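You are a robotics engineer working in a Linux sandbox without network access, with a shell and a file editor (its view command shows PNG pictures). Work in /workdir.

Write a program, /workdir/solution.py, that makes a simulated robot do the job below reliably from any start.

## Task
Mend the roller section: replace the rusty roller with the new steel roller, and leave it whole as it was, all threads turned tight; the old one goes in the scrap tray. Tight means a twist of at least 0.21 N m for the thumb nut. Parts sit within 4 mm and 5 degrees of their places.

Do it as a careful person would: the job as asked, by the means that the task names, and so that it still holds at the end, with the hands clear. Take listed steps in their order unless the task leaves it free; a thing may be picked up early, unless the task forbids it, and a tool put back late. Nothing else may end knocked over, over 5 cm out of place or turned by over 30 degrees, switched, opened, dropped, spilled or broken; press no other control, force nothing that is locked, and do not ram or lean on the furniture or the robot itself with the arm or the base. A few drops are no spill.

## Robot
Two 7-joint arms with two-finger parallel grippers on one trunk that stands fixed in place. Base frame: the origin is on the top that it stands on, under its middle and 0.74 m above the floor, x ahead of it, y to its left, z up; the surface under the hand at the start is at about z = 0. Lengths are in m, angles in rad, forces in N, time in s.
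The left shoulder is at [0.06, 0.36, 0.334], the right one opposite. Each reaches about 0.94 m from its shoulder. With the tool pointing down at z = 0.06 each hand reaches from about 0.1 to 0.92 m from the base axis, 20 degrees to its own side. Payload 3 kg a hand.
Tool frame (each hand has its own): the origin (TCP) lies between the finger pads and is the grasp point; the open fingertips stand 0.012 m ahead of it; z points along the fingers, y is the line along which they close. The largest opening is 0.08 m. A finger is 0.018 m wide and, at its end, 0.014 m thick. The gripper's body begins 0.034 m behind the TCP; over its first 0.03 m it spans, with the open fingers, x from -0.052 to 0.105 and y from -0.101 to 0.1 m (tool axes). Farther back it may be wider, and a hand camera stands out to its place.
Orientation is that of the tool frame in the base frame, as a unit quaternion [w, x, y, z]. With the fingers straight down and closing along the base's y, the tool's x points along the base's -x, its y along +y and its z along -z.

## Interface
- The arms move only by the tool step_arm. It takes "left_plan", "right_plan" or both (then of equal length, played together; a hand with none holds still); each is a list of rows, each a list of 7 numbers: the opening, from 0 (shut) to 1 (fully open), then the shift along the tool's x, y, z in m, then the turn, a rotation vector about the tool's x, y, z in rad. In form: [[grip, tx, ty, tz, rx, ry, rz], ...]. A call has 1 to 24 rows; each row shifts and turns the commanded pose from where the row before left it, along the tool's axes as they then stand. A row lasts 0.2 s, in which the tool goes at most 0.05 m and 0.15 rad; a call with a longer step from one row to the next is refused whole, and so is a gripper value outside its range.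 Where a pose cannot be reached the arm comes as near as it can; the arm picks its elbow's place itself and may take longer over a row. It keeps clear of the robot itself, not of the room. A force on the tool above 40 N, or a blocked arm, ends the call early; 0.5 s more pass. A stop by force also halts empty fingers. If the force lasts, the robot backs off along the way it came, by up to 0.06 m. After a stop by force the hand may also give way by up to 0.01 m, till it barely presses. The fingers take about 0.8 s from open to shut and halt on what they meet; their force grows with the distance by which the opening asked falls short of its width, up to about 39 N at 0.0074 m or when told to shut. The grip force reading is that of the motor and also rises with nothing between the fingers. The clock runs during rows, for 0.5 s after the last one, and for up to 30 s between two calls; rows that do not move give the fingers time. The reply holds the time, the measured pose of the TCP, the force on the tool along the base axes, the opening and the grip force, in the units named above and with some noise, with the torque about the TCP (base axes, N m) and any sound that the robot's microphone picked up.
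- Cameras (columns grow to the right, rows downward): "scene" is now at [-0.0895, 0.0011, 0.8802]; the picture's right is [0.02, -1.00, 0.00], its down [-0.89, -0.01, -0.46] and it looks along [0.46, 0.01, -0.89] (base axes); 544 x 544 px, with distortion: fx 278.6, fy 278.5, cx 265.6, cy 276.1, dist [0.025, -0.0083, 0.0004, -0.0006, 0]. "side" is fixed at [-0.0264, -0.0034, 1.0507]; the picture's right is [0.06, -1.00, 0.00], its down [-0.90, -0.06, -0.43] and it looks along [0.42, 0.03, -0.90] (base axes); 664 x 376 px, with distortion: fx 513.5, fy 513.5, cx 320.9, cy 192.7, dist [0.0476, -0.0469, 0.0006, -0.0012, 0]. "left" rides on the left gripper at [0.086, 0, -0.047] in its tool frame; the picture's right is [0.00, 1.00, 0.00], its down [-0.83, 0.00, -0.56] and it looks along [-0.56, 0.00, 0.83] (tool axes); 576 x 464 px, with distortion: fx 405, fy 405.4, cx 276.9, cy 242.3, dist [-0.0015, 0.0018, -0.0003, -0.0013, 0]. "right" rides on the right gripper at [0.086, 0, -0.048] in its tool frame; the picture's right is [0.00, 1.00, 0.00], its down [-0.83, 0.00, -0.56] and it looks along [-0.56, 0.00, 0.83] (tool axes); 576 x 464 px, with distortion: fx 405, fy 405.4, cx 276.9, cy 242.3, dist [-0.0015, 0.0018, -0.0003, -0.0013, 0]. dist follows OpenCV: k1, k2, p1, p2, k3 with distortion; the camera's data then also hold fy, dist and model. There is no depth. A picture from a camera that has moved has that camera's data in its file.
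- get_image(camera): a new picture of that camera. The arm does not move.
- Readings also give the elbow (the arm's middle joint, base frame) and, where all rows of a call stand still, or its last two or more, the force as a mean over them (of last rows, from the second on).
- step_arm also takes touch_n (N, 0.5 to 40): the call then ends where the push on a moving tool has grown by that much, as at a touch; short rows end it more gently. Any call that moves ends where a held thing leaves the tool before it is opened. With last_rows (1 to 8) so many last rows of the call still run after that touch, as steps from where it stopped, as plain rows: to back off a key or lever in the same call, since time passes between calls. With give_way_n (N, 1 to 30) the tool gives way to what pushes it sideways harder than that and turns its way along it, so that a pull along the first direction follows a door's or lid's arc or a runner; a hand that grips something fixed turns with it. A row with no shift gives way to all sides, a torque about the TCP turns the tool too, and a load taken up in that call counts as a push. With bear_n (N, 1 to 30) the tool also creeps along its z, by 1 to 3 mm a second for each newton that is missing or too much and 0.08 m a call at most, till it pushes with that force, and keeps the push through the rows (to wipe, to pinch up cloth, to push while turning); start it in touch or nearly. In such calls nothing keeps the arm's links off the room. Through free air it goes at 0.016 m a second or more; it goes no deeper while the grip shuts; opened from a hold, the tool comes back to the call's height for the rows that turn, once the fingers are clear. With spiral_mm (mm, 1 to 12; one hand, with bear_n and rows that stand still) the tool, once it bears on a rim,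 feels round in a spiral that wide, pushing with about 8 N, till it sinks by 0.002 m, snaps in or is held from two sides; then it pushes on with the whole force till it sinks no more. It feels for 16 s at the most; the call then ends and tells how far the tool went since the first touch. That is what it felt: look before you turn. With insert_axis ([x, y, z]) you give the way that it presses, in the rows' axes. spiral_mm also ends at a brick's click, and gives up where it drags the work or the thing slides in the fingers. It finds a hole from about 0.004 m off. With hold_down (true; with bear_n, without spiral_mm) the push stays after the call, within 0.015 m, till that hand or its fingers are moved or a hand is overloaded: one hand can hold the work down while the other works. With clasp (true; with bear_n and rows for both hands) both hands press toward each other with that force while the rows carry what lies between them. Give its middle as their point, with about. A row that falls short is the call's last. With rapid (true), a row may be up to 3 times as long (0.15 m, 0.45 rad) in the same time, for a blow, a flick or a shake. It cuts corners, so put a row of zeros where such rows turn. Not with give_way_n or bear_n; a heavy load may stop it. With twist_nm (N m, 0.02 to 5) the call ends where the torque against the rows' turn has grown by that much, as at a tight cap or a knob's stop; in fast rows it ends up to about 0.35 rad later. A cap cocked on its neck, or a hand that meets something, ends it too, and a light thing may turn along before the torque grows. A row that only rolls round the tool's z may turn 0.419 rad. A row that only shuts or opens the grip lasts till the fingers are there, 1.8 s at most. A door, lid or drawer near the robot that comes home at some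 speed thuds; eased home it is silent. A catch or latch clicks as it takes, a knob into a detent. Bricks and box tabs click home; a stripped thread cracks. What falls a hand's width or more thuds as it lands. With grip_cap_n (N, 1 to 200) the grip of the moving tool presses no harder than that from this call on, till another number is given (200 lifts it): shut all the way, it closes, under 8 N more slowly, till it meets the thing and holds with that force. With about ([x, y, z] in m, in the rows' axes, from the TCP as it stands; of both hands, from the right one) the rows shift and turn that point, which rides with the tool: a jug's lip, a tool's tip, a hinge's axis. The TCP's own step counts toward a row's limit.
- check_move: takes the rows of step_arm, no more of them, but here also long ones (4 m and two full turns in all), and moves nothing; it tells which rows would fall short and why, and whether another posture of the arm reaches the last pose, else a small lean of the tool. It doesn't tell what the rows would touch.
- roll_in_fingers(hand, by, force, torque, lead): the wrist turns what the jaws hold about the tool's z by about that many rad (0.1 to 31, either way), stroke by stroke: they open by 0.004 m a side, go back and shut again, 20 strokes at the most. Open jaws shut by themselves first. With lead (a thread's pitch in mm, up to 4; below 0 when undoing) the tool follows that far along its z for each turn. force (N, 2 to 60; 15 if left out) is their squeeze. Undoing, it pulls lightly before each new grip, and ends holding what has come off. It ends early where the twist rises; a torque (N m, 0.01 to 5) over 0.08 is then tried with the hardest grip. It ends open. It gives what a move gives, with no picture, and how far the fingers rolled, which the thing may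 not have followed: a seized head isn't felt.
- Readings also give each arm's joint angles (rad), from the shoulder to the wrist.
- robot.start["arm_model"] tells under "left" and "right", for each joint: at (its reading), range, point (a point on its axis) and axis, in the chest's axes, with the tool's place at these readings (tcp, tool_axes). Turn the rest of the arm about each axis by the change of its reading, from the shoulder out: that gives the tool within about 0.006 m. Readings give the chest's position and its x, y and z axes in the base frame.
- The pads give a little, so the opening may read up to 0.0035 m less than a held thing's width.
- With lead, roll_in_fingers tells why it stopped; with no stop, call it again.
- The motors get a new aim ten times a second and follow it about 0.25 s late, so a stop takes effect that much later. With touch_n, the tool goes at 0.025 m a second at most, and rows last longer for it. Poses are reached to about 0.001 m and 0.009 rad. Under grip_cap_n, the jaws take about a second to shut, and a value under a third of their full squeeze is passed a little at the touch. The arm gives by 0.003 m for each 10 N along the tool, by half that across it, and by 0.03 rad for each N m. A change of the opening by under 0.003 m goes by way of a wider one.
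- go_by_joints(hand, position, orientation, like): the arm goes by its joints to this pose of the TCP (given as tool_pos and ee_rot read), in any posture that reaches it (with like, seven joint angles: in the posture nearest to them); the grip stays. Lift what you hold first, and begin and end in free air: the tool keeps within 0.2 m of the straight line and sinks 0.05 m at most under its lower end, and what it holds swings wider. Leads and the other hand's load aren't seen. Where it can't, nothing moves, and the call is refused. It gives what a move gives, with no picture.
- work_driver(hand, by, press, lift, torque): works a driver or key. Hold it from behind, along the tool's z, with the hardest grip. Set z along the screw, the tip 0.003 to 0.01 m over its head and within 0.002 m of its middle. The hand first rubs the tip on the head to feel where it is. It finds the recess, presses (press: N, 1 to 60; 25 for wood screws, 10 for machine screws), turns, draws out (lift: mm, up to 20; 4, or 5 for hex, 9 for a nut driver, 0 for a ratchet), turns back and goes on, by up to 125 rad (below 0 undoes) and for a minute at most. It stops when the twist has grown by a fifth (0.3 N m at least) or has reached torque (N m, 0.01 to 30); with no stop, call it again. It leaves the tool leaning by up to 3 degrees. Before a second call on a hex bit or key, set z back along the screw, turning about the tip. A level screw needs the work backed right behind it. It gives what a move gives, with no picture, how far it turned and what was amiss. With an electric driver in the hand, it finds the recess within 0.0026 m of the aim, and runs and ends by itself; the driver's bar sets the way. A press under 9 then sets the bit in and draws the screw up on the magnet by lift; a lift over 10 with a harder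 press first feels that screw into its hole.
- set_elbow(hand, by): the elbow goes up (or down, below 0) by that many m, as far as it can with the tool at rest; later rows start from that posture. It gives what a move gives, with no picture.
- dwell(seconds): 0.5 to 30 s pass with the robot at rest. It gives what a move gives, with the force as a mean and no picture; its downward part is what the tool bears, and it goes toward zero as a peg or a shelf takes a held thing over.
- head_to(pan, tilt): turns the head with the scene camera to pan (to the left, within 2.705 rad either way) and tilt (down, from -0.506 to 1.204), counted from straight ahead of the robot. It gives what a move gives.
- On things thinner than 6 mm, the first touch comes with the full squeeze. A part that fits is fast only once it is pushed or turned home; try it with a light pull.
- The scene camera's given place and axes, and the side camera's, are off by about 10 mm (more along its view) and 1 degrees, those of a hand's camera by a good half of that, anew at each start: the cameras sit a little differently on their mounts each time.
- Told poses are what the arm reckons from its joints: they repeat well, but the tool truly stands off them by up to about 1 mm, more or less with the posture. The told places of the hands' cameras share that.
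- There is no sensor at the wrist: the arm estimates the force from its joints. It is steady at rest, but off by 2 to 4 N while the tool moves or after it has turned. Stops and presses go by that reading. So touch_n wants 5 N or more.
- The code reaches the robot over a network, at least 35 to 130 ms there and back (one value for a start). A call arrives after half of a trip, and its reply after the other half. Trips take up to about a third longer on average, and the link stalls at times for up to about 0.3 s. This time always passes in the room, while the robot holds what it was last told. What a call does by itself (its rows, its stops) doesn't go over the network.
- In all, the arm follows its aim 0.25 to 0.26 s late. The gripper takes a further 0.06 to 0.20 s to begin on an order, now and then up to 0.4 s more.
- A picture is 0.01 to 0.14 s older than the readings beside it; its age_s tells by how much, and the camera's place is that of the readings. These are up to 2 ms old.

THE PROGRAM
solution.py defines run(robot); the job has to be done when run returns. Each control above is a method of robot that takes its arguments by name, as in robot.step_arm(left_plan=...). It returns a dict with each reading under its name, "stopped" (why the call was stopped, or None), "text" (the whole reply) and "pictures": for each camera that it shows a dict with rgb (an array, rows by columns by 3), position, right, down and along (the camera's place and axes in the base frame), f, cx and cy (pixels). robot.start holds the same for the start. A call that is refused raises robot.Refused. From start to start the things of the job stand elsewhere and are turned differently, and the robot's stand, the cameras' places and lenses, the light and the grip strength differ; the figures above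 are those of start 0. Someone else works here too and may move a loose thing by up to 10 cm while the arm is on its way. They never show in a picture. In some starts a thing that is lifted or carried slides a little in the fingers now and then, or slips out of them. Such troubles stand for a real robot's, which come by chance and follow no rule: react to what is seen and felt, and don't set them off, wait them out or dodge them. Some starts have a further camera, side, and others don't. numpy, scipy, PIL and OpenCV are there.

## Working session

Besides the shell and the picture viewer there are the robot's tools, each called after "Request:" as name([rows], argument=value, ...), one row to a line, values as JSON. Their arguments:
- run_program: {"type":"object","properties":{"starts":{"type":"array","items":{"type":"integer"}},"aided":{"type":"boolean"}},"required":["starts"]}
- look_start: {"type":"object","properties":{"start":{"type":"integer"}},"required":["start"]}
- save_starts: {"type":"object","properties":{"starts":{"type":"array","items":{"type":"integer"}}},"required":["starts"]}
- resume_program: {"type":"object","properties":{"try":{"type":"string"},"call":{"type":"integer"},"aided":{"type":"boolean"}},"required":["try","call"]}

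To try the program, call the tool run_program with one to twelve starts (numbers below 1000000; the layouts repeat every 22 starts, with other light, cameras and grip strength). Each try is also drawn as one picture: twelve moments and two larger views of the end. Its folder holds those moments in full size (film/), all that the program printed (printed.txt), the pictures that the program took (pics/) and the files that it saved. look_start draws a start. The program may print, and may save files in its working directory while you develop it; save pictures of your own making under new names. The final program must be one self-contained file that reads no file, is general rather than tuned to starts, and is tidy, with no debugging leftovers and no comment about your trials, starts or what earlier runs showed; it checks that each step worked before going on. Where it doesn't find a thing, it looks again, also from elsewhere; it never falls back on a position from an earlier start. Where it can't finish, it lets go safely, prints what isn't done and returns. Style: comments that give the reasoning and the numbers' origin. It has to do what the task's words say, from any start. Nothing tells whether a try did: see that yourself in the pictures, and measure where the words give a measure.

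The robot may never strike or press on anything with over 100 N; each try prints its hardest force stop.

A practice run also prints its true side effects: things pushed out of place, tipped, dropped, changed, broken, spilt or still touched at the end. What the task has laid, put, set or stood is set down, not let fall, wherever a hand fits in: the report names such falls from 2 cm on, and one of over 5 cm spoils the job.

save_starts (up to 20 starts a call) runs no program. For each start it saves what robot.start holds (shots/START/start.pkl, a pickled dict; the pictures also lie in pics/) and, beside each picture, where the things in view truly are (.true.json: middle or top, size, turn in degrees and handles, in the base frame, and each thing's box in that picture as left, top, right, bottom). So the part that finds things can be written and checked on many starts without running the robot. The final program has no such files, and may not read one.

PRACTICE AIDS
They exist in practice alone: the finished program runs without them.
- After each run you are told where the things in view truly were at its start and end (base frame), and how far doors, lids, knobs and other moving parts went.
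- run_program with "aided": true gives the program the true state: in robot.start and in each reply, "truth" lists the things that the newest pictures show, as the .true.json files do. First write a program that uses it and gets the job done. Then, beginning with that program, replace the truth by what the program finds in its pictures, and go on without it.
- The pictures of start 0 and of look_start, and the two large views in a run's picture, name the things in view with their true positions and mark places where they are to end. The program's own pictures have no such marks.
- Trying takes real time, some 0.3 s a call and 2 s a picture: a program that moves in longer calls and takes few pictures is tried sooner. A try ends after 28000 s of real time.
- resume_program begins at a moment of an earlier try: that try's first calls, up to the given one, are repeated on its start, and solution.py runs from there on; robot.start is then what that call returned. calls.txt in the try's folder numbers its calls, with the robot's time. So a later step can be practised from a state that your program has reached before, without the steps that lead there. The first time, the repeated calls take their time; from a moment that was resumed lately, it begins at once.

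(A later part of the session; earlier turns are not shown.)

View /workdir/v/a.png

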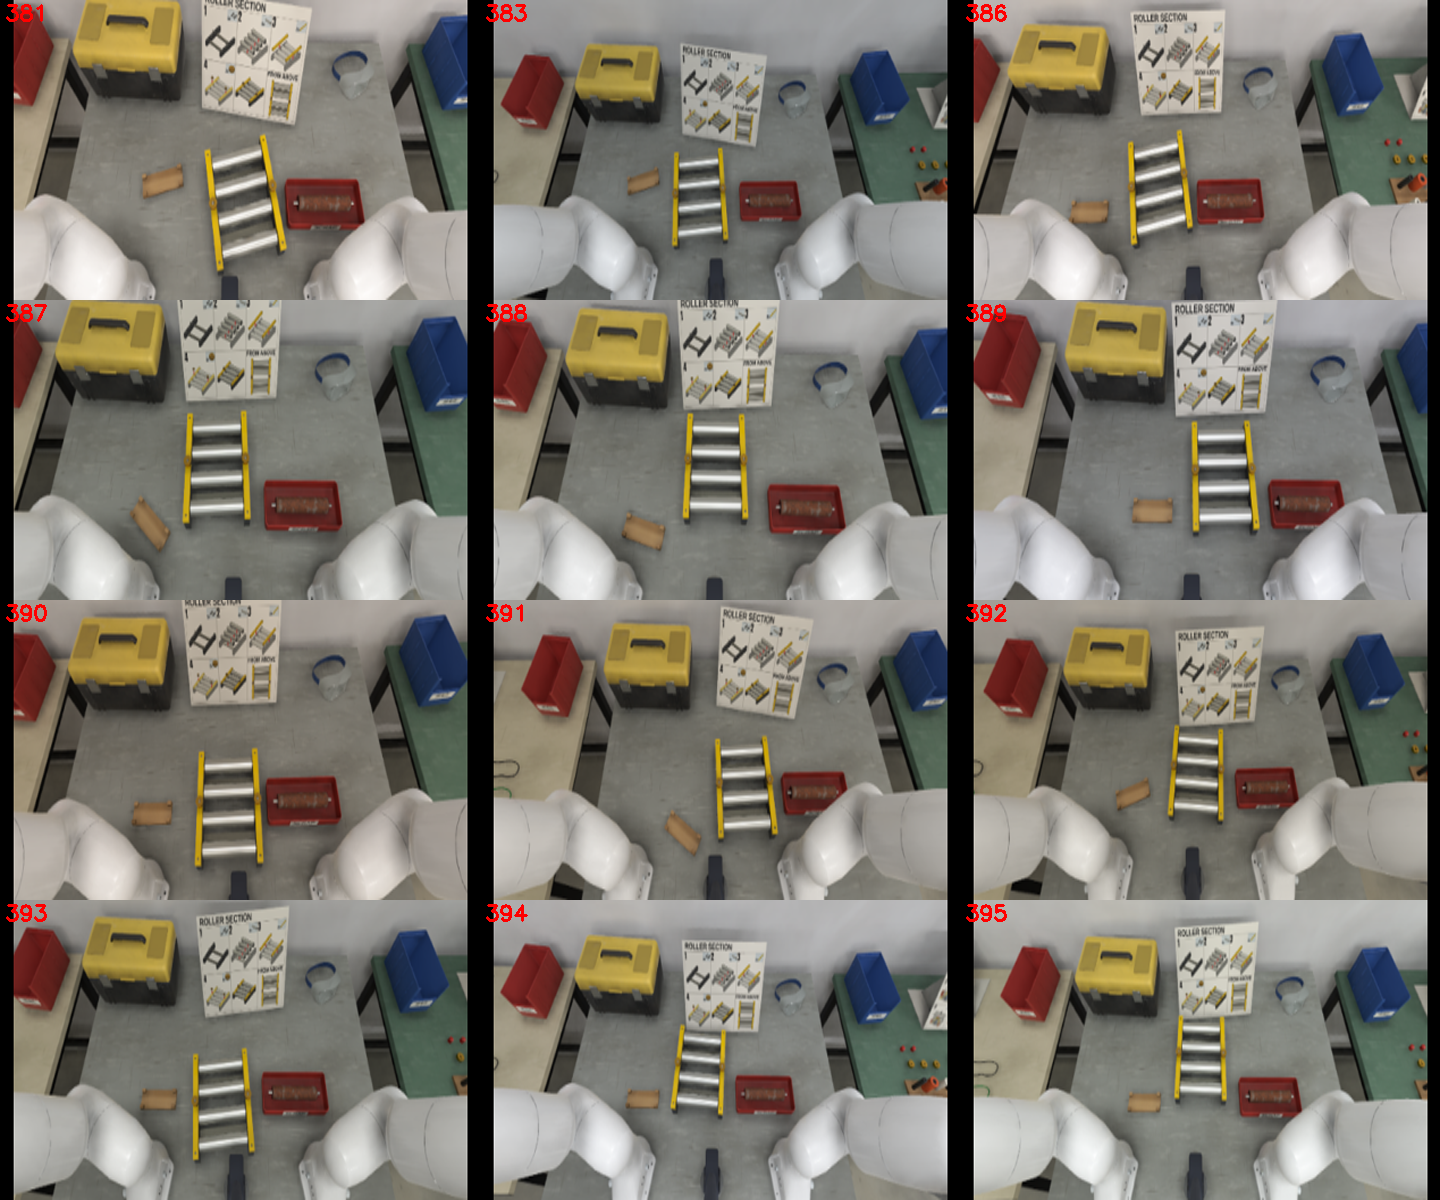

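```bash
cd /workdir && cat src/b_model.py src/c_vision.py; python3 -m pyflakes solution.py; grep -n -i -E "trial|earlier run|start [0-9]|debug|todo|truth" solution.py
```

```text
# ======== What the parts look like

# The parts' sizes, from fitting these outlines to close pictures of them.
# In the frame's axes, u runs along the rails, v along the rollers, and z up from the bench.
KEEPER = np.array([0.300, 0.0219, 0.014])
PIN_U, PIN_TOP, PIN_HOLE, STUD_HOLE = 0.136, 0.061, 0.00345, 0.0047
NUT_RADIUS, NUT_HEIGHT, WHEEL, COLLAR, BORE = 0.0147, 0.015, 0.010, 0.008, 0.00435
ROLLER_RADIUS, BODY, CAP_RADIUS, CAP_END, STUB_RADIUS, STUB_END = 0.020, 0.099, 0.019, 0.101, 0.005, 0.118
TRAY = np.array([0.290, 0.120, 0.040])
RAIL = np.array([0.300, 0.022, 0.050])
RAIL_V, AXLE_Z, KEEPER_Z, FRAME_TOP, NUT_Z, STUD_TOP = 0.114, 0.045, 0.057, 0.065, 0.072, 0.078
PITCH, THREAD = 0.00125, 6.1 * 2 * np.pi  # a nut's travel for each turn, and its turn from loose to tight
SLOTS = (-0.1125, -0.0375, 0.0375, 0.1125)
STUDS = np.array([[0, -RAIL_V, 0], [0, RAIL_V, 0]])
BENCH = np.array([0.35, 0.0, 0.0])  # the middle of the bench that both arms reach


class Part:
    """A convex piece of a thing. Its outline is looked for in the named colour channels, from afar in the first.

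    sign is +1 where the inside is higher in them, -1 where lower, 0 if either.
    A part with no channel only hides others; one that is not solid hides nothing.
    """

    def __init__(self, corners, channels='', sign=0, solid=True):
        self.corners, self.channels, self.sign = corners, channels.split(), sign
        self.planes = np.unique(ConvexHull(corners).equations.round(7), axis=0) if solid else None

    def rim(self, view, pose):
        """Points along its outline, clockwise in the picture."""
        corners = point(pose, self.corners)
        pixels, ahead = view.project(corners)
        if ahead.sum() < 3:
            return corners[:0]
        hull = cv2.convexHull(pixels[ahead].astype(np.float32), clockwise=False, returnPoints=False)[:, 0]
        return corners[ahead][np.r_[hull, hull[0]]]


class Sleeve(Part):
    """One border of the half of a roller's body that faces the camera.

    Borders 0 and 2 are the long edges; 1 and 3 are the arcs where the body meets the dark end caps.
    """

    def __init__(self, middle, axis, border, channels):
        body = rings(middle, axis, [(-BODY, ROLLER_RADIUS), (BODY, ROLLER_RADIUS)])
        super().__init__(body, channels, border % 2, solid=border == 0)
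        self.middle, self.axis, self.border = middle, axis, border

    def rim(self, view, pose):
        _, y, z = np.roll(point(inverse(pose), view.eye) - self.middle, -self.axis)
        spread = np.arccos(min(ROLLER_RADIUS / np.hypot(y, z), 1))
        sense, run = (1 if self.border < 2 else -1), np.linspace(-1, 1, 17)
        if self.border % 2:
            along, across, radius = BODY + 0.001, 0.9 * run, CAP_RADIUS
        else:
            along, across, radius = BODY * run, -1, ROLLER_RADIUS
        angle = np.arctan2(z, y) + sense * spread * across + 0 * run
        local = np.c_[sense * along + 0 * run, radius * np.cos(angle), radius * np.sin(angle)]
        places = point(pose, np.roll(local, self.axis, axis=1) + self.middle)
        return places[view.project(places)[1]]


def box(middle, size):
    # Corners every 15 mm or so, for a long box may reach behind a hand camera.
    along = np.linspace(-0.5, 0.5, 2 + int(size[0] / 0.015))
    return np.array(list(itertools.product(along, (-0.5, 0.5), (-0.5, 0.5)))) * size + middle


def rings(middle, axis, profile):
    """Corners of a round piece; profile lists (place along the axis, radius)."""
    angle = np.linspace(0, 2 * np.pi, 40, endpoint=False)
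    ring = np.c_[np.zeros(40), np.cos(angle), np.sin(angle)]
    return np.roll(np.vstack([ring * r + [s, 0, 0] for s, r in profile]), axis, axis=1) + middle


def disc(middle, at, radius, channels, sign):
    return Part(rings(middle, 2, [(at, radius)]), channels, sign, solid=False)


def keeper_parts(middle=np.zeros(3)):
    holes = ((-PIN_U, PIN_HOLE), (0, STUD_HOLE), (PIN_U, PIN_HOLE))
    return [Part(box(middle, KEEPER), 'yellow', 1)] + [
        disc(middle + [u, 0, 0], face * KEEPER[2] / 2, radius, 'yellow', -1)
        for u, radius in holes for face in (-1, 1)]


def nut_parts(middle=np.zeros(3)):
    """The knurled wheel, the collar under it, and both mouths of the bore."""
    r, top = NUT_RADIUS, NUT_HEIGHT / 2
    low = top - WHEEL
    chamfered = [(low, r - 0.0005), (low + 0.0007, r), (top - 0.0009, r), (top, r - 0.0005)]
    wheel = Part(rings(middle, 2, chamfered), 'yellow')
    # The bore begins 0.8 mm in, under a countersink, and must not be hidden by the face round it.
    mouth = top - 0.0008
    wheel.planes = Part(rings(middle, 2, [(low, r), (mouth, r)])).planes
    collar = Part(rings(middle, 2, [(-mouth, COLLAR), (low, COLLAR)]))
    return [wheel, collar] + [disc(middle, face * mouth, BORE, 'light', -1) for face in (1, -1)]


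def roller_parts(middle=np.zeros(3), axis=0, channels='light red'):
    stub = np.array([(CAP_END, STUB_RADIUS), (STUB_END - 0.001, STUB_RADIUS), (STUB_END, STUB_RADIUS - 0.001)])
    return ([Sleeve(middle, axis, border, channels) for border in range(4)]
            + [Part(rings(middle, axis, stub * [end, 1]), 'light red') for end in (1, -1)])


def tray_parts():
    """The red outside with its rounded corners, and four walls that hide what lies behind them."""
    corner = rings(np.zeros(3), 2, [(-TRAY[2] / 2, 0.014), (TRAY[2] / 2, 0.014)])
    walls = [box([0, side * (TRAY[1] / 2 - 0.002), 0], [TRAY[0] - 0.028, 0.004, TRAY[2]]) for side in (-1, 1)]
    walls += [box([side * (TRAY[0] / 2 - 0.002), 0, 0], [0.004, TRAY[1] - 0.028, TRAY[2]]) for side in (-1, 1)]
    return [Part(corner + np.sign(corner) * (TRAY / 2 - 0.014) * FLAT, 'red', 1, solid=False), *map(Part, walls)]


def bare_frame_parts(slots):
    """The frame with its keepers off, and with rollers in these slots."""
    parts = [part for u in slots for part in roller_parts(np.array([u, 0, AXLE_Z]), 1)]
    for stud in STUDS:
        # A stud's foot mirrors the dark rail, and a rail's inner edges lie in shadow: both are left out.
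        shaft = Part(rings(stud, 2, [(0.064, 0.004), (STUD_TOP - 0.001, 0.004), (STUD_TOP, 0.003)]), 'light yellow')
        inner_face = stud * (1 - RAIL[1] / 2 / RAIL_V) + RAIL[2] / 2 * UP
        shadow = Part(box(inner_face, [RAIL[0], 0.003, RAIL[2] + 0.003]))
        rail = Part(box(stud + RAIL[2] / 2 * UP, RAIL), 'light red')
        pins = [Part(rings(stud + [u, 0, 0], 2, [(RAIL[2], 0.003), (PIN_TOP, 0.003)])) for u in (-PIN_U, PIN_U)]
        parts += [shaft, disc(stud, STUD_TOP, 0.003, 'light', 0), rail, shadow, *pins]
    return parts


def whole_frame_parts():
    """The frame as it is found. Its yellow and brass parts have the sharpest outlines."""
    parts = [Part(rings([u, 0, AXLE_Z], 1, [(-0.1025, 0.0205), (0.1025, 0.0205)])) for u in SLOTS]
    for stud in STUDS:
        parts += keeper_parts(stud + KEEPER_Z * UP) + nut_parts(stud + NUT_Z * UP)
        parts.append(disc(stud, STUD_TOP, 0.003, 'light', 1))
    return parts


# ======== Pictures

REACHES = (30, 20, 12, 8, 5, 3, 2.5, 2)  # how many pixels from the outline an edge is looked for, round by round


class View:
    """One picture and the camera that took it."""

    def __init__(self, picture, mount, hidden_by=()):
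        u, _, v = np.linalg.svd(np.array([picture['right'], picture['down'], picture['along']]).T)
        self.told_axes, self.told_eye = u @ v, np.array(picture['position'], float)
        self.told = pose_of(self.told_eye, self.told_axes)
        self.focal = np.array([picture['f'], picture.get('fy', picture['f'])])
        self.centre = np.array([picture['cx'], picture['cy']])
        self.dist = picture.get('dist', np.zeros(5))
        self.size = np.array(picture['rgb'].shape[1::-1])
        self.hidden_by = list(hidden_by)
        self.set_mount(mount)
        rgb = self.rgb = picture['rgb'].astype(np.float32)
        red, green, blue = cv2.split(cv2.GaussianBlur(rgb, (0, 0), 0.8))
        self.channels = {'light': (red + green + blue) / 3,
                         'yellow': (red + green) / 2 - blue,
                         'red': red - green}

    def set_mount(self, mount):
        """mount: the camera's true shift and turn from its told place, in its own axes."""
        self.eye = self.told_eye + self.told_axes @ mount[:3]
        self.axes = self.told_axes @ turn(mount[3:])

    def within(self, pose):
        """The same view, reckoned in the axes of that pose."""
        view, back = copy.copy(self), inverse(pose)
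        view.eye, view.axes = point(back, self.eye), rotation(back) @ self.axes
        view.hidden_by = [(parts, compose(back, theirs)) for parts, theirs in self.hidden_by]
        return view

    def project(self, points):
        """Pixels of the points, and which of them lie in front of the lens."""
        local = (points - self.eye) @ self.axes
        x, y = (local[:, :2] / np.maximum(local[:, 2:], 1e-4)).T
        r2 = np.minimum(x * x + y * y, 3.0)
        k1, k2, p1, p2, k3 = self.dist
        radial = 1 + r2 * (k1 + r2 * (k2 + r2 * k3))
        bent = np.c_[x * radial + 2 * p1 * x * y + p2 * (r2 + 2 * x * x),
                     y * radial + 2 * p2 * x * y + p1 * (r2 + 2 * y * y)]
        return bent * self.focal + self.centre, (x * x + y * y < 25) & (local[:, 2] > 0.005)

    def place_at(self, places, z):
        """The places at that height which show at the same pixels."""
        return self.eye + (places - self.eye) * (z - self.eye[2]) / (places[..., 2:] - self.eye[2])

    def inside(self, pixels, border=3):
        return ((pixels > border) & (pixels < self.size - 1 - border)).all(axis=1)

    def covered(self, places):
        """Which places lie behind something else."""
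        found = np.zeros(len(places), bool)
        for parts, pose in self.hidden_by:
            found |= hidden(self.eye, places, parts, pose)
        return found

    def sample(self, image, pixels):
        pixels = pixels.astype(np.float32)
        return cv2.remap(image, pixels[..., 0], pixels[..., 1], cv2.INTER_LINEAR, borderMode=cv2.BORDER_REPLICATE)

    def from_above(self, middle, half, cell):
        """The level square about middle as a camera at the same place, looking straight down, would see it."""
        count = int(round(half / cell))
        steps = np.arange(-count, count + 1) * cell
        x, y = np.meshgrid(steps, -steps)
        places = np.c_[x.ravel(), y.ravel(), 0 * x.ravel()] + middle
        pixels, ahead = self.project(places)
        shown = ahead & self.inside(pixels)
        shown[shown] = ~self.covered(places[shown])
        blur = 0.3 * cell * self.focal[0] / np.linalg.norm(middle - self.eye)
        picture = dict(rgb=self.sample(cv2.GaussianBlur(self.rgb, (0, 0), blur), pixels.reshape(*x.shape, 2)),
                       position=self.eye, right=[1, 0, 0], down=[0, -1, 0], along=[0, 0, -1],
                       f=(self.eye[2] - middle[2]) / cell,
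                       cx=count + (self.eye[0] - middle[0]) / cell, cy=count - (self.eye[1] - middle[1]) / cell)
        above = View(picture, np.zeros(6))
        above.places, above.shown = places.reshape(*x.shape, 3), shown.reshape(x.shape)
        return above


def hidden(eye, points, parts, pose):
    """Which points have a solid part between them and the eye."""
    axes = rotation(pose)
    eye, rays = (eye - pose[:3]) @ axes, (points - eye) @ axes
    found = np.zeros(len(points), bool)
    for part in parts:
        if part.planes is not None:
            # Shrunk by 0.4 mm, so that a part does not hide its own outline.
            gap = part.planes[:, :3] @ eye + part.planes[:, 3] + 0.0004
            slope = rays @ part.planes[:, :3].T
            cut = -gap / np.where(slope == 0, 1e-12, slope)
            enter = np.where(slope < 0, cut, 0).max(axis=1)
            found |= enter < np.minimum(np.where(slope >= 0, cut, 1).min(axis=1), 1)
    return found


def outline(view, parts, pose, spacing=5.0, whole=False):
    """Points on the parts' visible outlines: place, pixel, outward normal in the picture, part."""
    rows = []
    for index, part in enumerate(parts):
        rim = part.rim(view, pose) if part.channels else []
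        if len(rim) < 2:
            continue
        side = np.diff(view.project(rim)[0], axis=0)
        length = np.hypot(*side.T) + 1e-9
        ends = np.cumsum(length)
        count = max(int(ends[-1] / spacing), 8)
        at = (np.arange(count) + 0.5) * ends[-1] / count
        k = np.searchsorted(ends, at)
        share = ((at - ends[k]) / length[k] + 1)[:, None]
        # Evenly spaced in the picture means evenly spaced in inverse depth.
        near, far = (1 / ((rim[i] - view.eye) @ view.axes[:, 2:]) for i in (k, k + 1))
        share = share * far / (share * far + (1 - share) * near)
        places = rim[k] + share * (rim[k + 1] - rim[k])
        rows.append(np.c_[places, side[k, 1] / length[k], -side[k, 0] / length[k], np.full(count, index)])
    rows = np.vstack(rows) if rows else np.zeros((0, 6))
    pixels = view.project(rows[:, :3])[0]
    rows, pixels = rows[view.inside(pixels) | whole], pixels[view.inside(pixels) | whole]
    keep = ~hidden(view.eye, rows[:, :3], parts, pose) & ~view.covered(rows[:, :3])
    return rows[keep, :3], pixels[keep], rows[keep, 3:5], rows[keep, 5].astype(int)


def edge_offsets(view, parts, pixels, normals, which, reach):
    """How far out along each normal the nearest sharp step lies, in pixels (nan: none)."""
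    steps = np.arange(-reach - 4, reach + 4.01, 0.5)
    offsets = np.full(len(pixels), np.nan)
    tangents = normals[:, ::-1] * [1, -1]
    for index in np.unique(which):
        part, rows = parts[index], which == index
        line = pixels[rows, None] + steps[:, None] * normals[rows, None]
        # The mean of three lines side by side evens out the grain.
        lines = [line + k * tangents[rows, None] for k in (-1.5, 0, 1.5)]
        profile = np.array([sum(view.sample(view.channels[name], at) for at in lines) / 3 for name in part.channels])
        fall = (profile[..., :-4] - profile[..., 4:]) / 2
        # Shading and highlights on steel change smoothly: take off the slope 2.5 px to either side.
        sharp = fall[..., 5:-5] - (fall[..., :-10] + fall[..., 10:]) / 2
        fall, at = fall[..., 5:-5], steps[7:-7]
        sign = part.sign or np.sign(fall)
        strength = np.minimum(sign * fall, 2 * sign * sharp).max(axis=0)
        score = np.sqrt(np.maximum(strength, 0)) * np.exp(-0.5 * (at / reach) ** 2)
        peak = (strength[:, 1:-1] >= strength[:, :-2]) & (strength[:, 1:-1] > strength[:, 2:])
        best = np.argmax(score[:, 1:-1] * peak, axis=1) + 1
        n = np.arange(len(best))
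        a, b, c = (strength[n, best + k] for k in (-1, 0, 1))
        # A parabola through the peak places it between samples. A slope under 1.5 grey levels a pixel is grain.
        fine = 0.25 * (a - c) / np.minimum(a - 2 * b + c, -1e-6)
        offsets[rows] = np.where(peak[n, best - 1] & (b > 1.5), at[best] + fine, np.nan)
    return offsets


def fit(views, parts, pose, slack, mount=None, mount_slack=None, reaches=REACHES):
    """Move the pose (and the camera's mount, if given) till the outlines lie on the pictures' edges.

    slack: how far each number may be expected to stray from its first value.
    Returns the pose, the mount and the share of the outline that lies within 1.5 px of an edge.
    Short outlines count for more in it: a long edge alone would fit many a thing.
    """
    first = np.r_[pose, np.zeros(6) if mount is None else mount]
    stiffness = 1 / np.r_[slack, np.zeros(6) if mount is None else mount_slack].clip(1e-7) ** 2
    state, share = first.copy(), 0.0
    for reach in reaches:
        pose, slopes, misses, worths = state[:6], [], [], []
        hinges = np.c_[rotation(pose)[:, 0], heading(pose[5] + np.pi / 2), UP]
        for view in views:
            if mount is not None:
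                view.set_mount(state[6:])
            places, pixels, normals, which = outline(view, parts, pose)
            misses.append(edge_offsets(view, parts, pixels, normals, which, reach))
            worths.append(1 / np.sqrt(np.bincount(which)[which]))
            # How far each point moves along its normal, in pixels, with each of the twelve numbers.
            local = (places - view.eye) @ view.axes
            pull = normals * view.focal / local[:, 2:]
            pull = np.c_[pull, -(pull * local[:, :2]).sum(axis=1) / local[:, 2]]
            world = pull @ view.axes.T
            slopes.append(np.c_[world, np.cross(places - pose[:3], world) @ hinges, -pull, -np.cross(local, pull)])
        slope, miss, worth = np.vstack(slopes), np.concatenate(misses), np.concatenate(worths)
        found = np.isfinite(miss)
        if found.sum() < 8:
            return first[:6], first[6:], 0.0
        slope, miss, step = slope[found], miss[found], np.zeros(12)
        for width in reach * np.array([1, 0.6, 0.4, 0.3, 0.3]):
            # Neighbouring points err together, so each counts as if good to 2 px only.
            weight = 0.25 / (1 + ((miss - slope @ step) / width) ** 2) ** 2
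            step = np.linalg.solve((slope.T * weight) @ slope + np.diag(stiffness),
                                   slope.T @ (weight * miss) + stiffness * (first - state))
        state += step
        share = worth[found] @ (abs(miss - slope @ step) < 1.5) / worth.sum()
    return state[:6], state[6:], share


def refine(view, parts, guess, slack):
    """The best of several fits: (share, pose). A long reach mends a poor guess, but may lose a good one."""
    best = 0.0, guess
    for skip in (4, 2, 0):
        pose, _, share = fit([view], parts, guess, slack, reaches=REACHES[skip:])
        best = max(best, (share, pose), key=first_of)
        if share > 0.9:
            break
    return best


def search(view, parts, middle, half, yaws, cell, count=12):
    """The level poses about middle at which the outline best matches the picture's edges: (score, pose)."""
    reach = int(max(np.hypot(*part.corners[:, :2].T).max() for part in parts) * 1.3 / cell) + 4
    rise = np.median([part.corners[:, 2].mean() for part in parts if part.channels]) * UP
    above = view.from_above(middle + rise, half + reach * cell, cell)
    shown = cv2.erode(above.shown.astype(np.uint8), np.ones((5, 5)))
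    edges = {}
    for name, image in above.channels.items():
        slope = (cv2.Sobel(image, cv2.CV_32F, 1, 0) + 1j * cv2.Sobel(image, cv2.CV_32F, 0, 1)) / 8
        # Steps of over some 4 grey levels a cell count alike; the bench's streaks are weaker.
        edges[name] = -slope / (abs(slope) + 4) * shown
    centre = above.project((middle + rise)[None])[0][0]
    best, best_yaw = np.full(shown.shape, -1.0), np.zeros(shown.shape)
    for yaw in yaws:
        _, pixels, normals, which = outline(above, parts, level(middle, yaw), 1.0, whole=True)
        columns, rows = np.clip(np.round(pixels - centre).astype(int) + reach, 0, 2 * reach).T
        kernels = {}
        for index in np.unique(which):
            part, chosen = parts[index], which == index
            normal = normals[chosen] @ [1, 1j]
            kernel = kernels.setdefault((part.channels[0], part.sign == 0), np.zeros((2 * reach + 1,) * 2, complex))
            # Doubling the angles makes a step count alike in either sense.
            np.add.at(kernel, (rows[chosen], columns[chosen]), part.sign * normal if part.sign else normal ** 2)
        score = 0
        for (channel, either), kernel in kernels.items():
            edge = edges[channel] ** 2 / (abs(edges[channel]) + 1e-6) if either else edges[channel]
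            for half_of in (np.real, np.imag):
                image, weights = (half_of(a).astype(np.float32) for a in (edge, kernel))
                score += cv2.filter2D(image, -1, weights / len(which))
        best_yaw[score > best] = yaw
        best = np.maximum(best, score)
    inner = np.s_[reach:-reach, reach:-reach]
    best, best_yaw, places = best[inner].astype(np.float32), best_yaw[inner], above.places[inner]
    peaks = np.argwhere(best == cv2.dilate(best, np.ones((7, 7))))
    peaks = peaks[np.argsort(-best[tuple(peaks.T)])[:count]]
    return [(best[r, c], level(places[r, c] - rise, best_yaw[r, c])) for r, c in peaks]


def colour(view, places):
    """Median hue (degrees), saturation and brightness of the picture at these places."""
    pixels, ahead = view.project(places)
    pixels = pixels[ahead & view.inside(pixels)]
    if not len(pixels):
        return np.full(3, np.nan)
    rgb = np.median(view.sample(view.rgb, pixels[None]), axis=1, keepdims=True)
    hue, saturation, brightness = cv2.cvtColor(rgb.astype(np.float32), cv2.COLOR_RGB2HSV)[0, 0]
    return np.array([wrap(hue, 360), saturation, brightness])


def large_patches(mask, cells):
    _, patch, stats, _ = cv2.connectedComponentsWithStats(mask.astype(np.uint8))
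    return mask & (stats[patch, cv2.CC_STAT_AREA] > cells)


def not_bench(view):
    """A 5 mm grid of places, and at which of them the head camera sees anything but bare bench."""
    above = view.from_above(BENCH, 0.8, 0.005)
    light = above.channels['light'] + 10
    shade = np.log(cv2.GaussianBlur(light, (0, 0), 0.7))
    slope = np.hypot(cv2.Sobel(shade, cv2.CV_32F, 1, 0), cv2.Sobel(shade, cv2.CV_32F, 0, 1)) / 8
    tint = np.dstack([above.channels[name] / light for name in ('yellow', 'red')])
    # Most of what lies near the middle is bench. The limits are about twice its streaks and shading.
    near = np.linalg.norm(above.places - BENCH, axis=2) < 0.45
    tint -= np.median(tint[near], axis=0)
    shade -= np.median(shade[near])
    odd = (slope > 0.035) | (np.linalg.norm(tint, axis=2) > 0.1) | (abs(shade) > 0.35) | ~above.shown
    # The safety goggles are clear but for their blue strap, and reach up to 0.1 m beyond it.
    strap = large_patches(tint[..., 0] < -0.23, 6)
    odd |= cv2.distanceTransform(np.uint8(~strap), cv2.DIST_L2, 5) < 0.1 / 0.005
    return above.places, large_patches(odd, 12)
python3.13: No module named pyflakes
```

Request:
run_program(starts=[374,375,376,377,378,379,380,382,384,385])

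```text
start 374: the program ran to its end; ended at 1505 s after 657 calls; force stops 0; side effects: none; picture: runs/052_start374/film.png
truly, at the start (base frame, m): roller section frame middle [0.354, 0.015, 0.039], turned -80.0 degrees; steel roller middle [0.244, -0.005, 0.045], turned -80.0 degrees; steel roller middle [0.273, 0.345, 0.028], turned -71.0 degrees; steel roller middle [0.391, 0.021, 0.045], turned -80.0 degrees; steel roller middle [0.465, 0.035, 0.045], turned -80.0 degrees; yellow keeper bar middle [0.334, 0.127, 0.057], turned -80.0 degrees; yellow keeper bar middle [0.374, -0.098, 0.057], turned -80.0 degrees; thumb nut middle [0.334, 0.127, 0.072], turned -80.0 degrees; thumb nut middle [0.374, -0.098, 0.072], turned -80.0 degrees; rusty roller middle [0.317, 0.008, 0.045], turned -80.0 degrees; scrap tray top [0.265, -0.315, 0.004], turned -90.0 degrees; leaflet middle [0.695, -0.045, 0.133], turned -91.0 degrees; tool box lid middle [0.689, 0.47, 0.167], turned to -0.0 degrees (shut 0.0, open 105.0); safety goggles middle [0.68, -0.52, 0.037], turned -65.0 degrees; scrap tray middle [0.265, -0.315, 0.02], turned -90.0 degrees; tool box middle [0.69, 0.47, 0.062], turned -92.0 degrees
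truly, at the end (base frame, m): roller section frame middle [0.354, 0.014, 0.039], turned -80.0 degrees; steel roller middle [0.243, -0.005, 0.045], turned -80.0 degrees; steel roller middle [0.317, 0.008, 0.045], turned 100.0 degrees; steel roller middle [0.391, 0.021, 0.045], turned -80.0 degrees; steel roller middle [0.465, 0.035, 0.045], turned -80.0 degrees; yellow keeper bar middle [0.334, 0.127, 0.057], turned 100.0 degrees; yellow keeper bar middle [0.373, -0.098, 0.057], turned -80.0 degrees; thumb nut middle [0.334, 0.127, 0.072], turned -113.0 degrees; thumb nut middle [0.374, -0.098, 0.072], turned 12.0 degrees; rusty roller middle [0.267, -0.316, 0.024], turned -90.0 degrees; scrap tray top [0.265, -0.315, 0.004], turned -90.0 degrees
truly, parts that move: tool box lid turns from 0 (shut) to 105 (open) degrees: -0 at the start, -0 to -0 on the way, -0 at the end
Trouble: the left arm stopped in row 9 (left hand): the held thing left the tool; the commanded pose is now the measured one.
Trouble: the right arm stopped in row 8 (right hand): the held thing left the tool; the commanded pose is now the measured one.

start 375: the program ran to its end; ended at 1569 s after 789 calls; force stops 0; side effects: none; picture: runs/052_start375/film.png
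truly, at the start (base frame, m): roller section frame middle [0.283, -0.036, 0.039], turned -94.0 degrees; steel roller middle [0.171, -0.028, 0.045], turned -94.0 degrees; steel roller middle [0.202, 0.291, 0.028], turned -104.0 degrees; steel roller middle [0.321, -0.039, 0.045], turned -94.0 degrees; steel roller middle [0.396, -0.044, 0.045], turned -94.0 degrees; yellow keeper bar middle [0.292, 0.078, 0.057], turned -94.0 degrees; yellow keeper bar middle [0.275, -0.15, 0.057], turned -94.0 degrees; thumb nut middle [0.292, 0.078, 0.072], turned -94.0 degrees; thumb nut middle [0.275, -0.15, 0.072], turned -94.0 degrees; rusty roller middle [0.246, -0.033, 0.045], turned -94.0 degrees; scrap tray top [0.265, -0.365, 0.004], turned -90.0 degrees; tool box lid middle [0.689, 0.42, 0.167], turned to -0.0 degrees (shut 0.0, open 105.0); safety goggles middle [0.68, -0.57, 0.037], turned -65.0 degrees; leaflet middle [0.582, -0.101, 0.133], turned -87.0 degrees; tool box middle [0.69, 0.42, 0.062], turned -92.0 degrees; scrap tray middle [0.265, -0.365, 0.02], turned -90.0 degrees
truly, at the end (base frame, m): roller section frame middle [0.283, -0.036, 0.039], turned -94.0 degrees; steel roller middle [0.171, -0.028, 0.045], turned -94.0 degrees; steel roller middle [0.246, -0.032, 0.045], turned 86.0 degrees; steel roller middle [0.321, -0.039, 0.045], turned -94.0 degrees; steel roller middle [0.395, -0.044, 0.045], turned -94.0 degrees; yellow keeper bar middle [0.291, 0.078, 0.057], turned -94.0 degrees; yellow keeper bar middle [0.275, -0.149, 0.057], turned -94.0 degrees; thumb nut middle [0.292, 0.078, 0.072], turned 102.0 degrees; thumb nut middle [0.275, -0.15, 0.072], turned -143.0 degrees; rusty roller middle [0.266, -0.366, 0.024], turned -90.0 degrees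; scrap tray top [0.265, -0.365, 0.004], turned -90.0 degrees
truly, parts that move: tool box lid turns from 0 (shut) to 105 (open) degrees: -0 at the start, -0 to -0 on the way, -0 at the end
Trouble: neither arm reaches the new roller.
Trouble: neither arm reaches the new roller.
Trouble: the keeper is no longer where it was.

start 376: the program ran to its end; ended at 1321 s after 557 calls; force stops 0; side effects: none; picture: runs/052_start376/film.png
truly, at the start (base frame, m): roller section frame middle [0.224, -0.025, 0.039], turned -84.0 degrees; steel roller middle [0.112, -0.036, 0.045], turned -84.0 degrees; steel roller middle [0.343, 0.295, 0.028], turned -64.0 degrees; steel roller middle [0.261, -0.021, 0.045], turned -84.0 degrees; steel roller middle [0.336, -0.014, 0.045], turned -84.0 degrees; yellow keeper bar middle [0.212, 0.088, 0.057], turned -84.0 degrees; yellow keeper bar middle [0.235, -0.138, 0.057], turned -84.0 degrees; thumb nut middle [0.212, 0.088, 0.072], turned -84.0 degrees; thumb nut middle [0.235, -0.138, 0.072], turned -84.0 degrees; rusty roller middle [0.186, -0.029, 0.045], turned -84.0 degrees; scrap tray top [0.265, -0.365, 0.004], turned -90.0 degrees; leaflet middle [0.686, -0.071, 0.133], turned -89.0 degrees; tool box lid middle [0.689, 0.42, 0.167], turned to -0.0 degrees (shut 0.0, open 105.0); roller cradle middle [0.343, 0.295, 0.01], turned -64.0 degrees; tool box middle [0.69, 0.42, 0.062], turned -92.0 degrees; safety goggles middle [0.68, -0.57, 0.037], turned -65.0 degrees
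truly, at the end (base frame, m): roller section frame middle [0.223, -0.025, 0.039], turned -84.0 degrees; steel roller middle [0.112, -0.036, 0.045], turned -84.0 degrees; steel roller middle [0.186, -0.027, 0.045], turned 96.0 degrees; steel roller middle [0.261, -0.021, 0.045], turned -84.0 degrees; steel roller middle [0.335, -0.014, 0.045], turned -84.0 degrees; yellow keeper bar middle [0.213, 0.089, 0.057], turned -84.0 degrees; yellow keeper bar middle [0.234, -0.138, 0.057], turned -84.0 degrees; thumb nut middle [0.212, 0.089, 0.072], turned 111.0 degrees; thumb nut middle [0.235, -0.138, 0.072], turned -24.0 degrees; rusty roller middle [0.266, -0.366, 0.024], turned -90.0 degrees; scrap tray top [0.265, -0.365, 0.004], turned -90.0 degrees
truly, parts that move: tool box lid turns from 0 (shut) to 105 (open) degrees: -0 at the start, -0 to -0 on the way, -0 at the end

start 377: the program ran to its end; ended at 1350 s after 560 calls; force stops 0; side effects: none; picture: runs/052_start377/film.png
truly, at the start (base frame, m): roller section frame middle [0.285, 0.085, 0.039], turned -84.0 degrees; steel roller middle [0.173, 0.074, 0.045], turned -84.0 degrees; steel roller middle [0.357, 0.388, 0.028], turned -74.0 degrees; steel roller middle [0.322, 0.089, 0.045], turned -84.0 degrees; steel roller middle [0.397, 0.096, 0.045], turned -84.0 degrees; yellow keeper bar middle [0.273, 0.199, 0.057], turned -84.0 degrees; yellow keeper bar middle [0.296, -0.028, 0.057], turned -84.0 degrees; thumb nut middle [0.273, 0.199, 0.072], turned -84.0 degrees; thumb nut middle [0.296, -0.028, 0.072], turned -84.0 degrees; rusty roller middle [0.248, 0.081, 0.045], turned -84.0 degrees; scrap tray top [0.313, -0.144, 0.004], turned 0.0 degrees; tool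 box lid middle [0.689, 0.52, 0.167], turned to -0.0 degrees (shut 0.0, open 105.0); leaflet middle [0.616, -0.015, 0.133], turned -81.0 degrees; tool box middle [0.69, 0.52, 0.062], turned -92.0 degrees; roller cradle middle [0.357, 0.388, 0.01], turned -74.0 degrees; scrap tray middle [0.313, -0.144, 0.02], turned 0.0 degrees
truly, at the end (base frame, m): roller section frame middle [0.285, 0.085, 0.039], turned -84.0 degrees; steel roller middle [0.173, 0.074, 0.045], turned -84.0 degrees; steel roller middle [0.247, 0.082, 0.045], turned -84.0 degrees; steel roller middle [0.322, 0.089, 0.045], turned -84.0 degrees; steel roller middle [0.397, 0.096, 0.045], turned -84.0 degrees; yellow keeper bar middle [0.273, 0.199, 0.057], turned -84.0 degrees; yellow keeper bar middle [0.296, -0.028, 0.057], turned -84.0 degrees; thumb nut middle [0.273, 0.199, 0.072], turned 131.0 degrees; thumb nut middle [0.296, -0.028, 0.072], turned -97.0 degrees; rusty roller middle [0.312, -0.144, 0.024], turned 0.0 degrees; scrap tray top [0.313, -0.144, 0.004], turned 0.0 degrees
truly, parts that move: tool box lid turns from 0 (shut) to 105 (open) degrees: -0 at the start, -0 to -0 on the way, -0 at the end

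start 378: the program ran to its end; ended at 1339 s after 546 calls; force stops 0; side effects: none; picture: runs/052_start378/film.png
truly, at the start (base frame, m): roller section frame middle [0.276, 0.13, 0.039], turned -81.0 degrees; steel roller middle [0.165, 0.113, 0.045], turned -81.0 degrees; steel roller middle [0.256, 0.428, 0.028], turned -56.0 degrees; steel roller middle [0.313, 0.136, 0.045], turned -81.0 degrees; steel roller middle [0.387, 0.147, 0.045], turned -81.0 degrees; yellow keeper bar middle [0.259, 0.243, 0.057], turned -81.0 degrees; yellow keeper bar middle [0.293, 0.017, 0.057], turned -81.0 degrees; thumb nut middle [0.259, 0.243, 0.072], turned -81.0 degrees; thumb nut middle [0.293, 0.017, 0.072], turned -81.0 degrees; rusty roller middle [0.239, 0.124, 0.045], turned -81.0 degrees; scrap tray top [0.265, -0.215, 0.004], turned -90.0 degrees; leaflet middle [0.64, 0.072, 0.133], turned -74.0 degrees; tool box lid middle [0.689, 0.57, 0.167], turned to -0.0 degrees (shut 0.0, open 105.0); roller cradle middle [0.256, 0.428, 0.01], turned -56.0 degrees; tool box middle [0.69, 0.57, 0.062], turned -92.0 degrees
truly, at the end (base frame, m): roller section frame middle [0.275, 0.129, 0.039], turned -81.0 degrees; steel roller middle [0.164, 0.113, 0.045], turned -81.0 degrees; steel roller middle [0.238, 0.125, 0.045], turned -81.0 degrees; steel roller middle [0.313, 0.135, 0.045], turned -81.0 degrees; steel roller middle [0.387, 0.146, 0.045], turned -81.0 degrees; yellow keeper bar middle [0.258, 0.243, 0.057], turned -81.0 degrees; yellow keeper bar middle [0.293, 0.017, 0.057], turned -81.0 degrees; thumb nut middle [0.258, 0.242, 0.072], turned 106.0 degrees; thumb nut middle [0.293, 0.017, 0.072], turned 53.0 degrees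; rusty roller middle [0.265, -0.216, 0.024], turned 90.0 degrees; scrap tray top [0.265, -0.215, 0.004], turned -90.0 degrees
truly, parts that move: tool box lid turns from 0 (shut) to 105 (open) degrees: -0 at the start, -0 to -0 on the way, -0 at the end

start 379: the program ran to its end; ended at 1247 s after 546 calls; force stops 0; side effects: none; picture: runs/052_start379/film.png
truly, at the start (base frame, m): roller section frame middle [0.385, 0.057, 0.039], turned -102.0 degrees; steel roller middle [0.275, 0.079, 0.045], turned -102.0 degrees; steel roller middle [0.32, 0.354, 0.028], turned -66.0 degrees; steel roller middle [0.422, 0.049, 0.045], turned -102.0 degrees; steel roller middle [0.496, 0.034, 0.045], turned -102.0 degrees; yellow keeper bar middle [0.408, 0.169, 0.057], turned -102.0 degrees; yellow keeper bar middle [0.363, -0.055, 0.057], turned -102.0 degrees; thumb nut middle [0.408, 0.169, 0.072], turned -102.0 degrees; thumb nut middle [0.363, -0.055, 0.072], turned -102.0 degrees; rusty roller middle [0.349, 0.064, 0.045], turned -102.0 degrees; scrap tray top [0.265, -0.265, 0.004], turned -90.0 degrees; leaflet middle [0.687, -0.035, 0.133], turned -90.0 degrees; tool box lid middle [0.689, 0.52, 0.167], turned to -0.0 degrees (shut 0.0, open 105.0); tool box middle [0.69, 0.52, 0.062], turned -92.0 degrees; safety goggles middle [0.68, -0.47, 0.037], turned -65.0 degrees; roller cradle middle [0.32, 0.354, 0.01], turned -66.0 degrees
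truly, at the end (base frame, m): roller section frame middle [0.385, 0.057, 0.039], turned -102.0 degrees; steel roller middle [0.275, 0.079, 0.045], turned -102.0 degrees; steel roller middle [0.349, 0.065, 0.045], turned -102.0 degrees; steel roller middle [0.422, 0.049, 0.045], turned -102.0 degrees; steel roller middle [0.495, 0.034, 0.045], turned -102.0 degrees; yellow keeper bar middle [0.408, 0.169, 0.057], turned -102.0 degrees; yellow keeper bar middle [0.363, -0.055, 0.057], turned -102.0 degrees; thumb nut middle [0.408, 0.168, 0.072], turned 108.0 degrees; thumb nut middle [0.362, -0.055, 0.072], turned 36.0 degrees; rusty roller middle [0.265, -0.266, 0.024], turned 90.0 degrees; scrap tray top [0.265, -0.265, 0.004], turned -90.0 degrees
truly, parts that move: tool box lid turns from 0 (shut) to 105 (open) degrees: -0 at the start, -0 to -0 on the way, -0 at the end

start 380: the program ran to its end; ended at 1354 s after 598 calls; force stops 0; side effects: none; picture: runs/052_start380/film.png
truly, at the start (base frame, m): roller section frame middle [0.341, -0.013, 0.039], turned -89.0 degrees; steel roller middle [0.228, -0.015, 0.045], turned -89.0 degrees; steel roller middle [0.245, 0.268, 0.028], turned -69.0 degrees; steel roller middle [0.378, -0.013, 0.045], turned -89.0 degrees; steel roller middle [0.453, -0.011, 0.045], turned -89.0 degrees; yellow keeper bar middle [0.339, 0.101, 0.057], turned -89.0 degrees; yellow keeper bar middle [0.343, -0.127, 0.057], turned -89.0 degrees; thumb nut middle [0.339, 0.101, 0.072], turned -89.0 degrees; thumb nut middle [0.343, -0.127, 0.072], turned -89.0 degrees; rusty roller middle [0.303, -0.014, 0.045], turned -89.0 degrees; scrap tray top [0.265, -0.365, 0.004], turned -90.0 degrees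; scrap tray middle [0.265, -0.365, 0.02], turned -90.0 degrees; leaflet middle [0.623, -0.059, 0.133], turned -94.0 degrees; tool box lid middle [0.689, 0.42, 0.167], turned to -0.0 degrees (shut 0.0, open 105.0); safety goggles middle [0.68, -0.57, 0.037], turned -65.0 degrees; roller cradle middle [0.245, 0.268, 0.01], turned -69.0 degrees
truly, at the end (base frame, m): roller section frame middle [0.341, -0.013, 0.039], turned -89.0 degrees; steel roller middle [0.228, -0.015, 0.045], turned -89.0 degrees; steel roller middle [0.304, -0.015, 0.045], turned 91.0 degrees; steel roller middle [0.378, -0.013, 0.045], turned -89.0 degrees; steel roller middle [0.453, -0.011, 0.045], turned -89.0 degrees; yellow keeper bar middle [0.338, 0.1, 0.057], turned -89.0 degrees; yellow keeper bar middle [0.342, -0.127, 0.057], turned -89.0 degrees; thumb nut middle [0.339, 0.101, 0.072], turned -139.0 degrees; thumb nut middle [0.343, -0.127, 0.072], turned -18.0 degrees; rusty roller middle [0.266, -0.367, 0.024], turned -90.0 degrees; scrap tray top [0.265, -0.365, 0.004], turned -90.0 degrees
truly, parts that move: tool box lid turns from 0 (shut) to 105 (open) degrees: -0 at the start, -0 to -0 on the way, -0 at the end
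Trouble: the keeper is not in the fingers.

start 382: the program ran to its end; ended at 1343 s after 567 calls; force stops 0; side effects: none; picture: runs/052_start382/film.png
truly, at the start (base frame, m): roller section frame middle [0.298, 0.003, 0.039], turned -77.0 degrees; steel roller middle [0.188, -0.022, 0.045], turned -77.0 degrees; steel roller middle [0.402, 0.345, 0.02], turned 93.0 degrees; steel roller middle [0.334, 0.012, 0.045], turned -77.0 degrees; steel roller middle [0.408, 0.029, 0.045], turned -77.0 degrees; yellow keeper bar middle [0.272, 0.115, 0.057], turned -77.0 degrees; yellow keeper bar middle [0.323, -0.108, 0.057], turned -77.0 degrees; thumb nut middle [0.272, 0.115, 0.072], turned -77.0 degrees; thumb nut middle [0.323, -0.108, 0.072], turned -77.0 degrees; rusty roller middle [0.261, -0.005, 0.045], turned -77.0 degrees; scrap tray top [0.265, -0.365, 0.004], turned -90.0 degrees; leaflet middle [0.66, -0.107, 0.133], turned -94.0 degrees; tool box lid middle [0.689, 0.42, 0.167], turned to -0.0 degrees (shut 0.0, open 105.0); safety goggles middle [0.68, -0.57, 0.037], turned -65.0 degrees; tool box middle [0.69, 0.42, 0.062], turned -92.0 degrees; roller cradle middle [0.25, 0.26, 0.01], turned -90.0 degrees
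truly, at the end (base frame, m): roller section frame middle [0.298, 0.004, 0.039], turned -77.0 degrees; steel roller middle [0.188, -0.022, 0.045], turned -77.0 degrees; steel roller middle [0.261, -0.004, 0.045], turned -77.0 degrees; steel roller middle [0.334, 0.012, 0.045], turned -77.0 degrees; steel roller middle [0.407, 0.029, 0.045], turned -77.0 degrees; yellow keeper bar middle [0.273, 0.115, 0.057], turned -77.0 degrees; yellow keeper bar middle [0.324, -0.108, 0.057], turned -77.0 degrees; thumb nut middle [0.272, 0.115, 0.072], turned 154.0 degrees; thumb nut middle [0.323, -0.108, 0.072], turned 145.0 degrees; rusty roller middle [0.266, -0.367, 0.024], turned -90.0 degrees; scrap tray top [0.265, -0.365, 0.004], turned -90.0 degrees
truly, parts that move: tool box lid turns from 0 (shut) to 105 (open) degrees: -0 at the start, -0 to -0 on the way, -0 at the end

start 384: the program ran to its end; ended at 1308 s after 572 calls; force stops 0; side effects: none; picture: runs/052_start384/film.png
truly, at the start (base frame, m): roller section frame middle [0.282, 0.038, 0.039], turned -90.0 degrees; steel roller middle [0.169, 0.039, 0.045], turned -90.0 degrees; steel roller middle [0.386, 0.326, 0.02], turned 97.0 degrees; steel roller middle [0.319, 0.038, 0.045], turned -90.0 degrees; steel roller middle [0.394, 0.038, 0.045], turned -90.0 degrees; yellow keeper bar middle [0.282, 0.152, 0.057], turned -90.0 degrees; yellow keeper bar middle [0.281, -0.076, 0.057], turned -90.0 degrees; thumb nut middle [0.282, 0.152, 0.072], turned -90.0 degrees; thumb nut middle [0.281, -0.076, 0.072], turned -90.0 degrees; rusty roller middle [0.244, 0.039, 0.045], turned -90.0 degrees; scrap tray top [0.265, -0.265, 0.004], turned -90.0 degrees; leaflet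 middle [0.657, 0.031, 0.133], turned -103.0 degrees; tool box lid middle [0.689, 0.52, 0.167], turned to -0.0 degrees (shut 0.0, open 105.0); roller cradle middle [0.25, 0.36, 0.01], turned -90.0 degrees; tool box middle [0.69, 0.52, 0.062], turned -92.0 degrees; safety goggles middle [0.68, -0.47, 0.037], turned -65.0 degrees
truly, at the end (base frame, m): roller section frame middle [0.281, 0.038, 0.039], turned -90.0 degrees; steel roller middle [0.169, 0.039, 0.045], turned -90.0 degrees; steel roller middle [0.244, 0.039, 0.045], turned -90.0 degrees; steel roller middle [0.319, 0.038, 0.045], turned -90.0 degrees; steel roller middle [0.394, 0.037, 0.045], turned -90.0 degrees; yellow keeper bar middle [0.283, 0.152, 0.057], turned -90.0 degrees; yellow keeper bar middle [0.28, -0.075, 0.057], turned -90.0 degrees; thumb nut middle [0.282, 0.152, 0.072], turned 117.0 degrees; thumb nut middle [0.28, -0.076, 0.072], turned 170.0 degrees; rusty roller middle [0.266, -0.266, 0.024], turned -90.0 degrees; scrap tray top [0.265, -0.265, 0.004], turned -90.0 degrees
truly, parts that move: tool box lid turns from 0 (shut) to 105 (open) degrees: -0 at the start, -0 to -0 on the way, -0 at the end

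start 385: the program ran to its end; ended at 1337 s after 560 calls; force stops 0; side effects: none; picture: runs/052_start385/film.png
truly, at the start (base frame, m): roller section frame middle [0.309, -0.143, 0.039], turned -97.0 degrees; steel roller middle [0.197, -0.131, 0.045], turned -97.0 degrees; steel roller middle [0.176, 0.14, 0.028], turned -95.0 degrees; steel roller middle [0.346, -0.148, 0.045], turned -97.0 degrees; steel roller middle [0.421, -0.156, 0.045], turned -97.0 degrees; yellow keeper bar middle [0.322, -0.03, 0.057], turned -97.0 degrees; yellow keeper bar middle [0.296, -0.257, 0.057], turned -97.0 degrees; thumb nut middle [0.322, -0.03, 0.072], turned -97.0 degrees; thumb nut middle [0.296, -0.257, 0.072], turned -97.0 degrees; rusty roller middle [0.272, -0.139, 0.045], turned -97.0 degrees; scrap tray top [0.265, -0.465, 0.004], turned -90.0 degrees; leaflet middle [0.655, -0.273, 0.133], turned -83.0 degrees; scrap tray middle [0.265, -0.465, 0.02], turned -90.0 degrees; tool box lid middle [0.689, 0.32, 0.167], turned to -0.0 degrees (shut 0.0, open 105.0)
truly, at the end (base frame, m): roller section frame middle [0.309, -0.143, 0.039], turned -97.0 degrees; steel roller middle [0.197, -0.13, 0.045], turned -97.0 degrees; steel roller middle [0.271, -0.138, 0.045], turned -97.0 degrees; steel roller middle [0.346, -0.148, 0.045], turned -97.0 degrees; steel roller middle [0.42, -0.156, 0.045], turned -97.0 degrees; yellow keeper bar middle [0.321, -0.03, 0.057], turned -97.0 degrees; yellow keeper bar middle [0.296, -0.257, 0.057], turned -97.0 degrees; thumb nut middle [0.322, -0.03, 0.072], turned 104.0 degrees; thumb nut middle [0.296, -0.257, 0.072], turned 170.0 degrees; rusty roller middle [0.266, -0.455, 0.024],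 turned -90.0 degrees; scrap tray top [0.265, -0.465, 0.004], turned -90.0 degrees
truly, parts that move: tool box lid turns from 0 (shut) to 105 (open) degrees: -0 at the start, -0 to -0 on the way, -0 at the end
```

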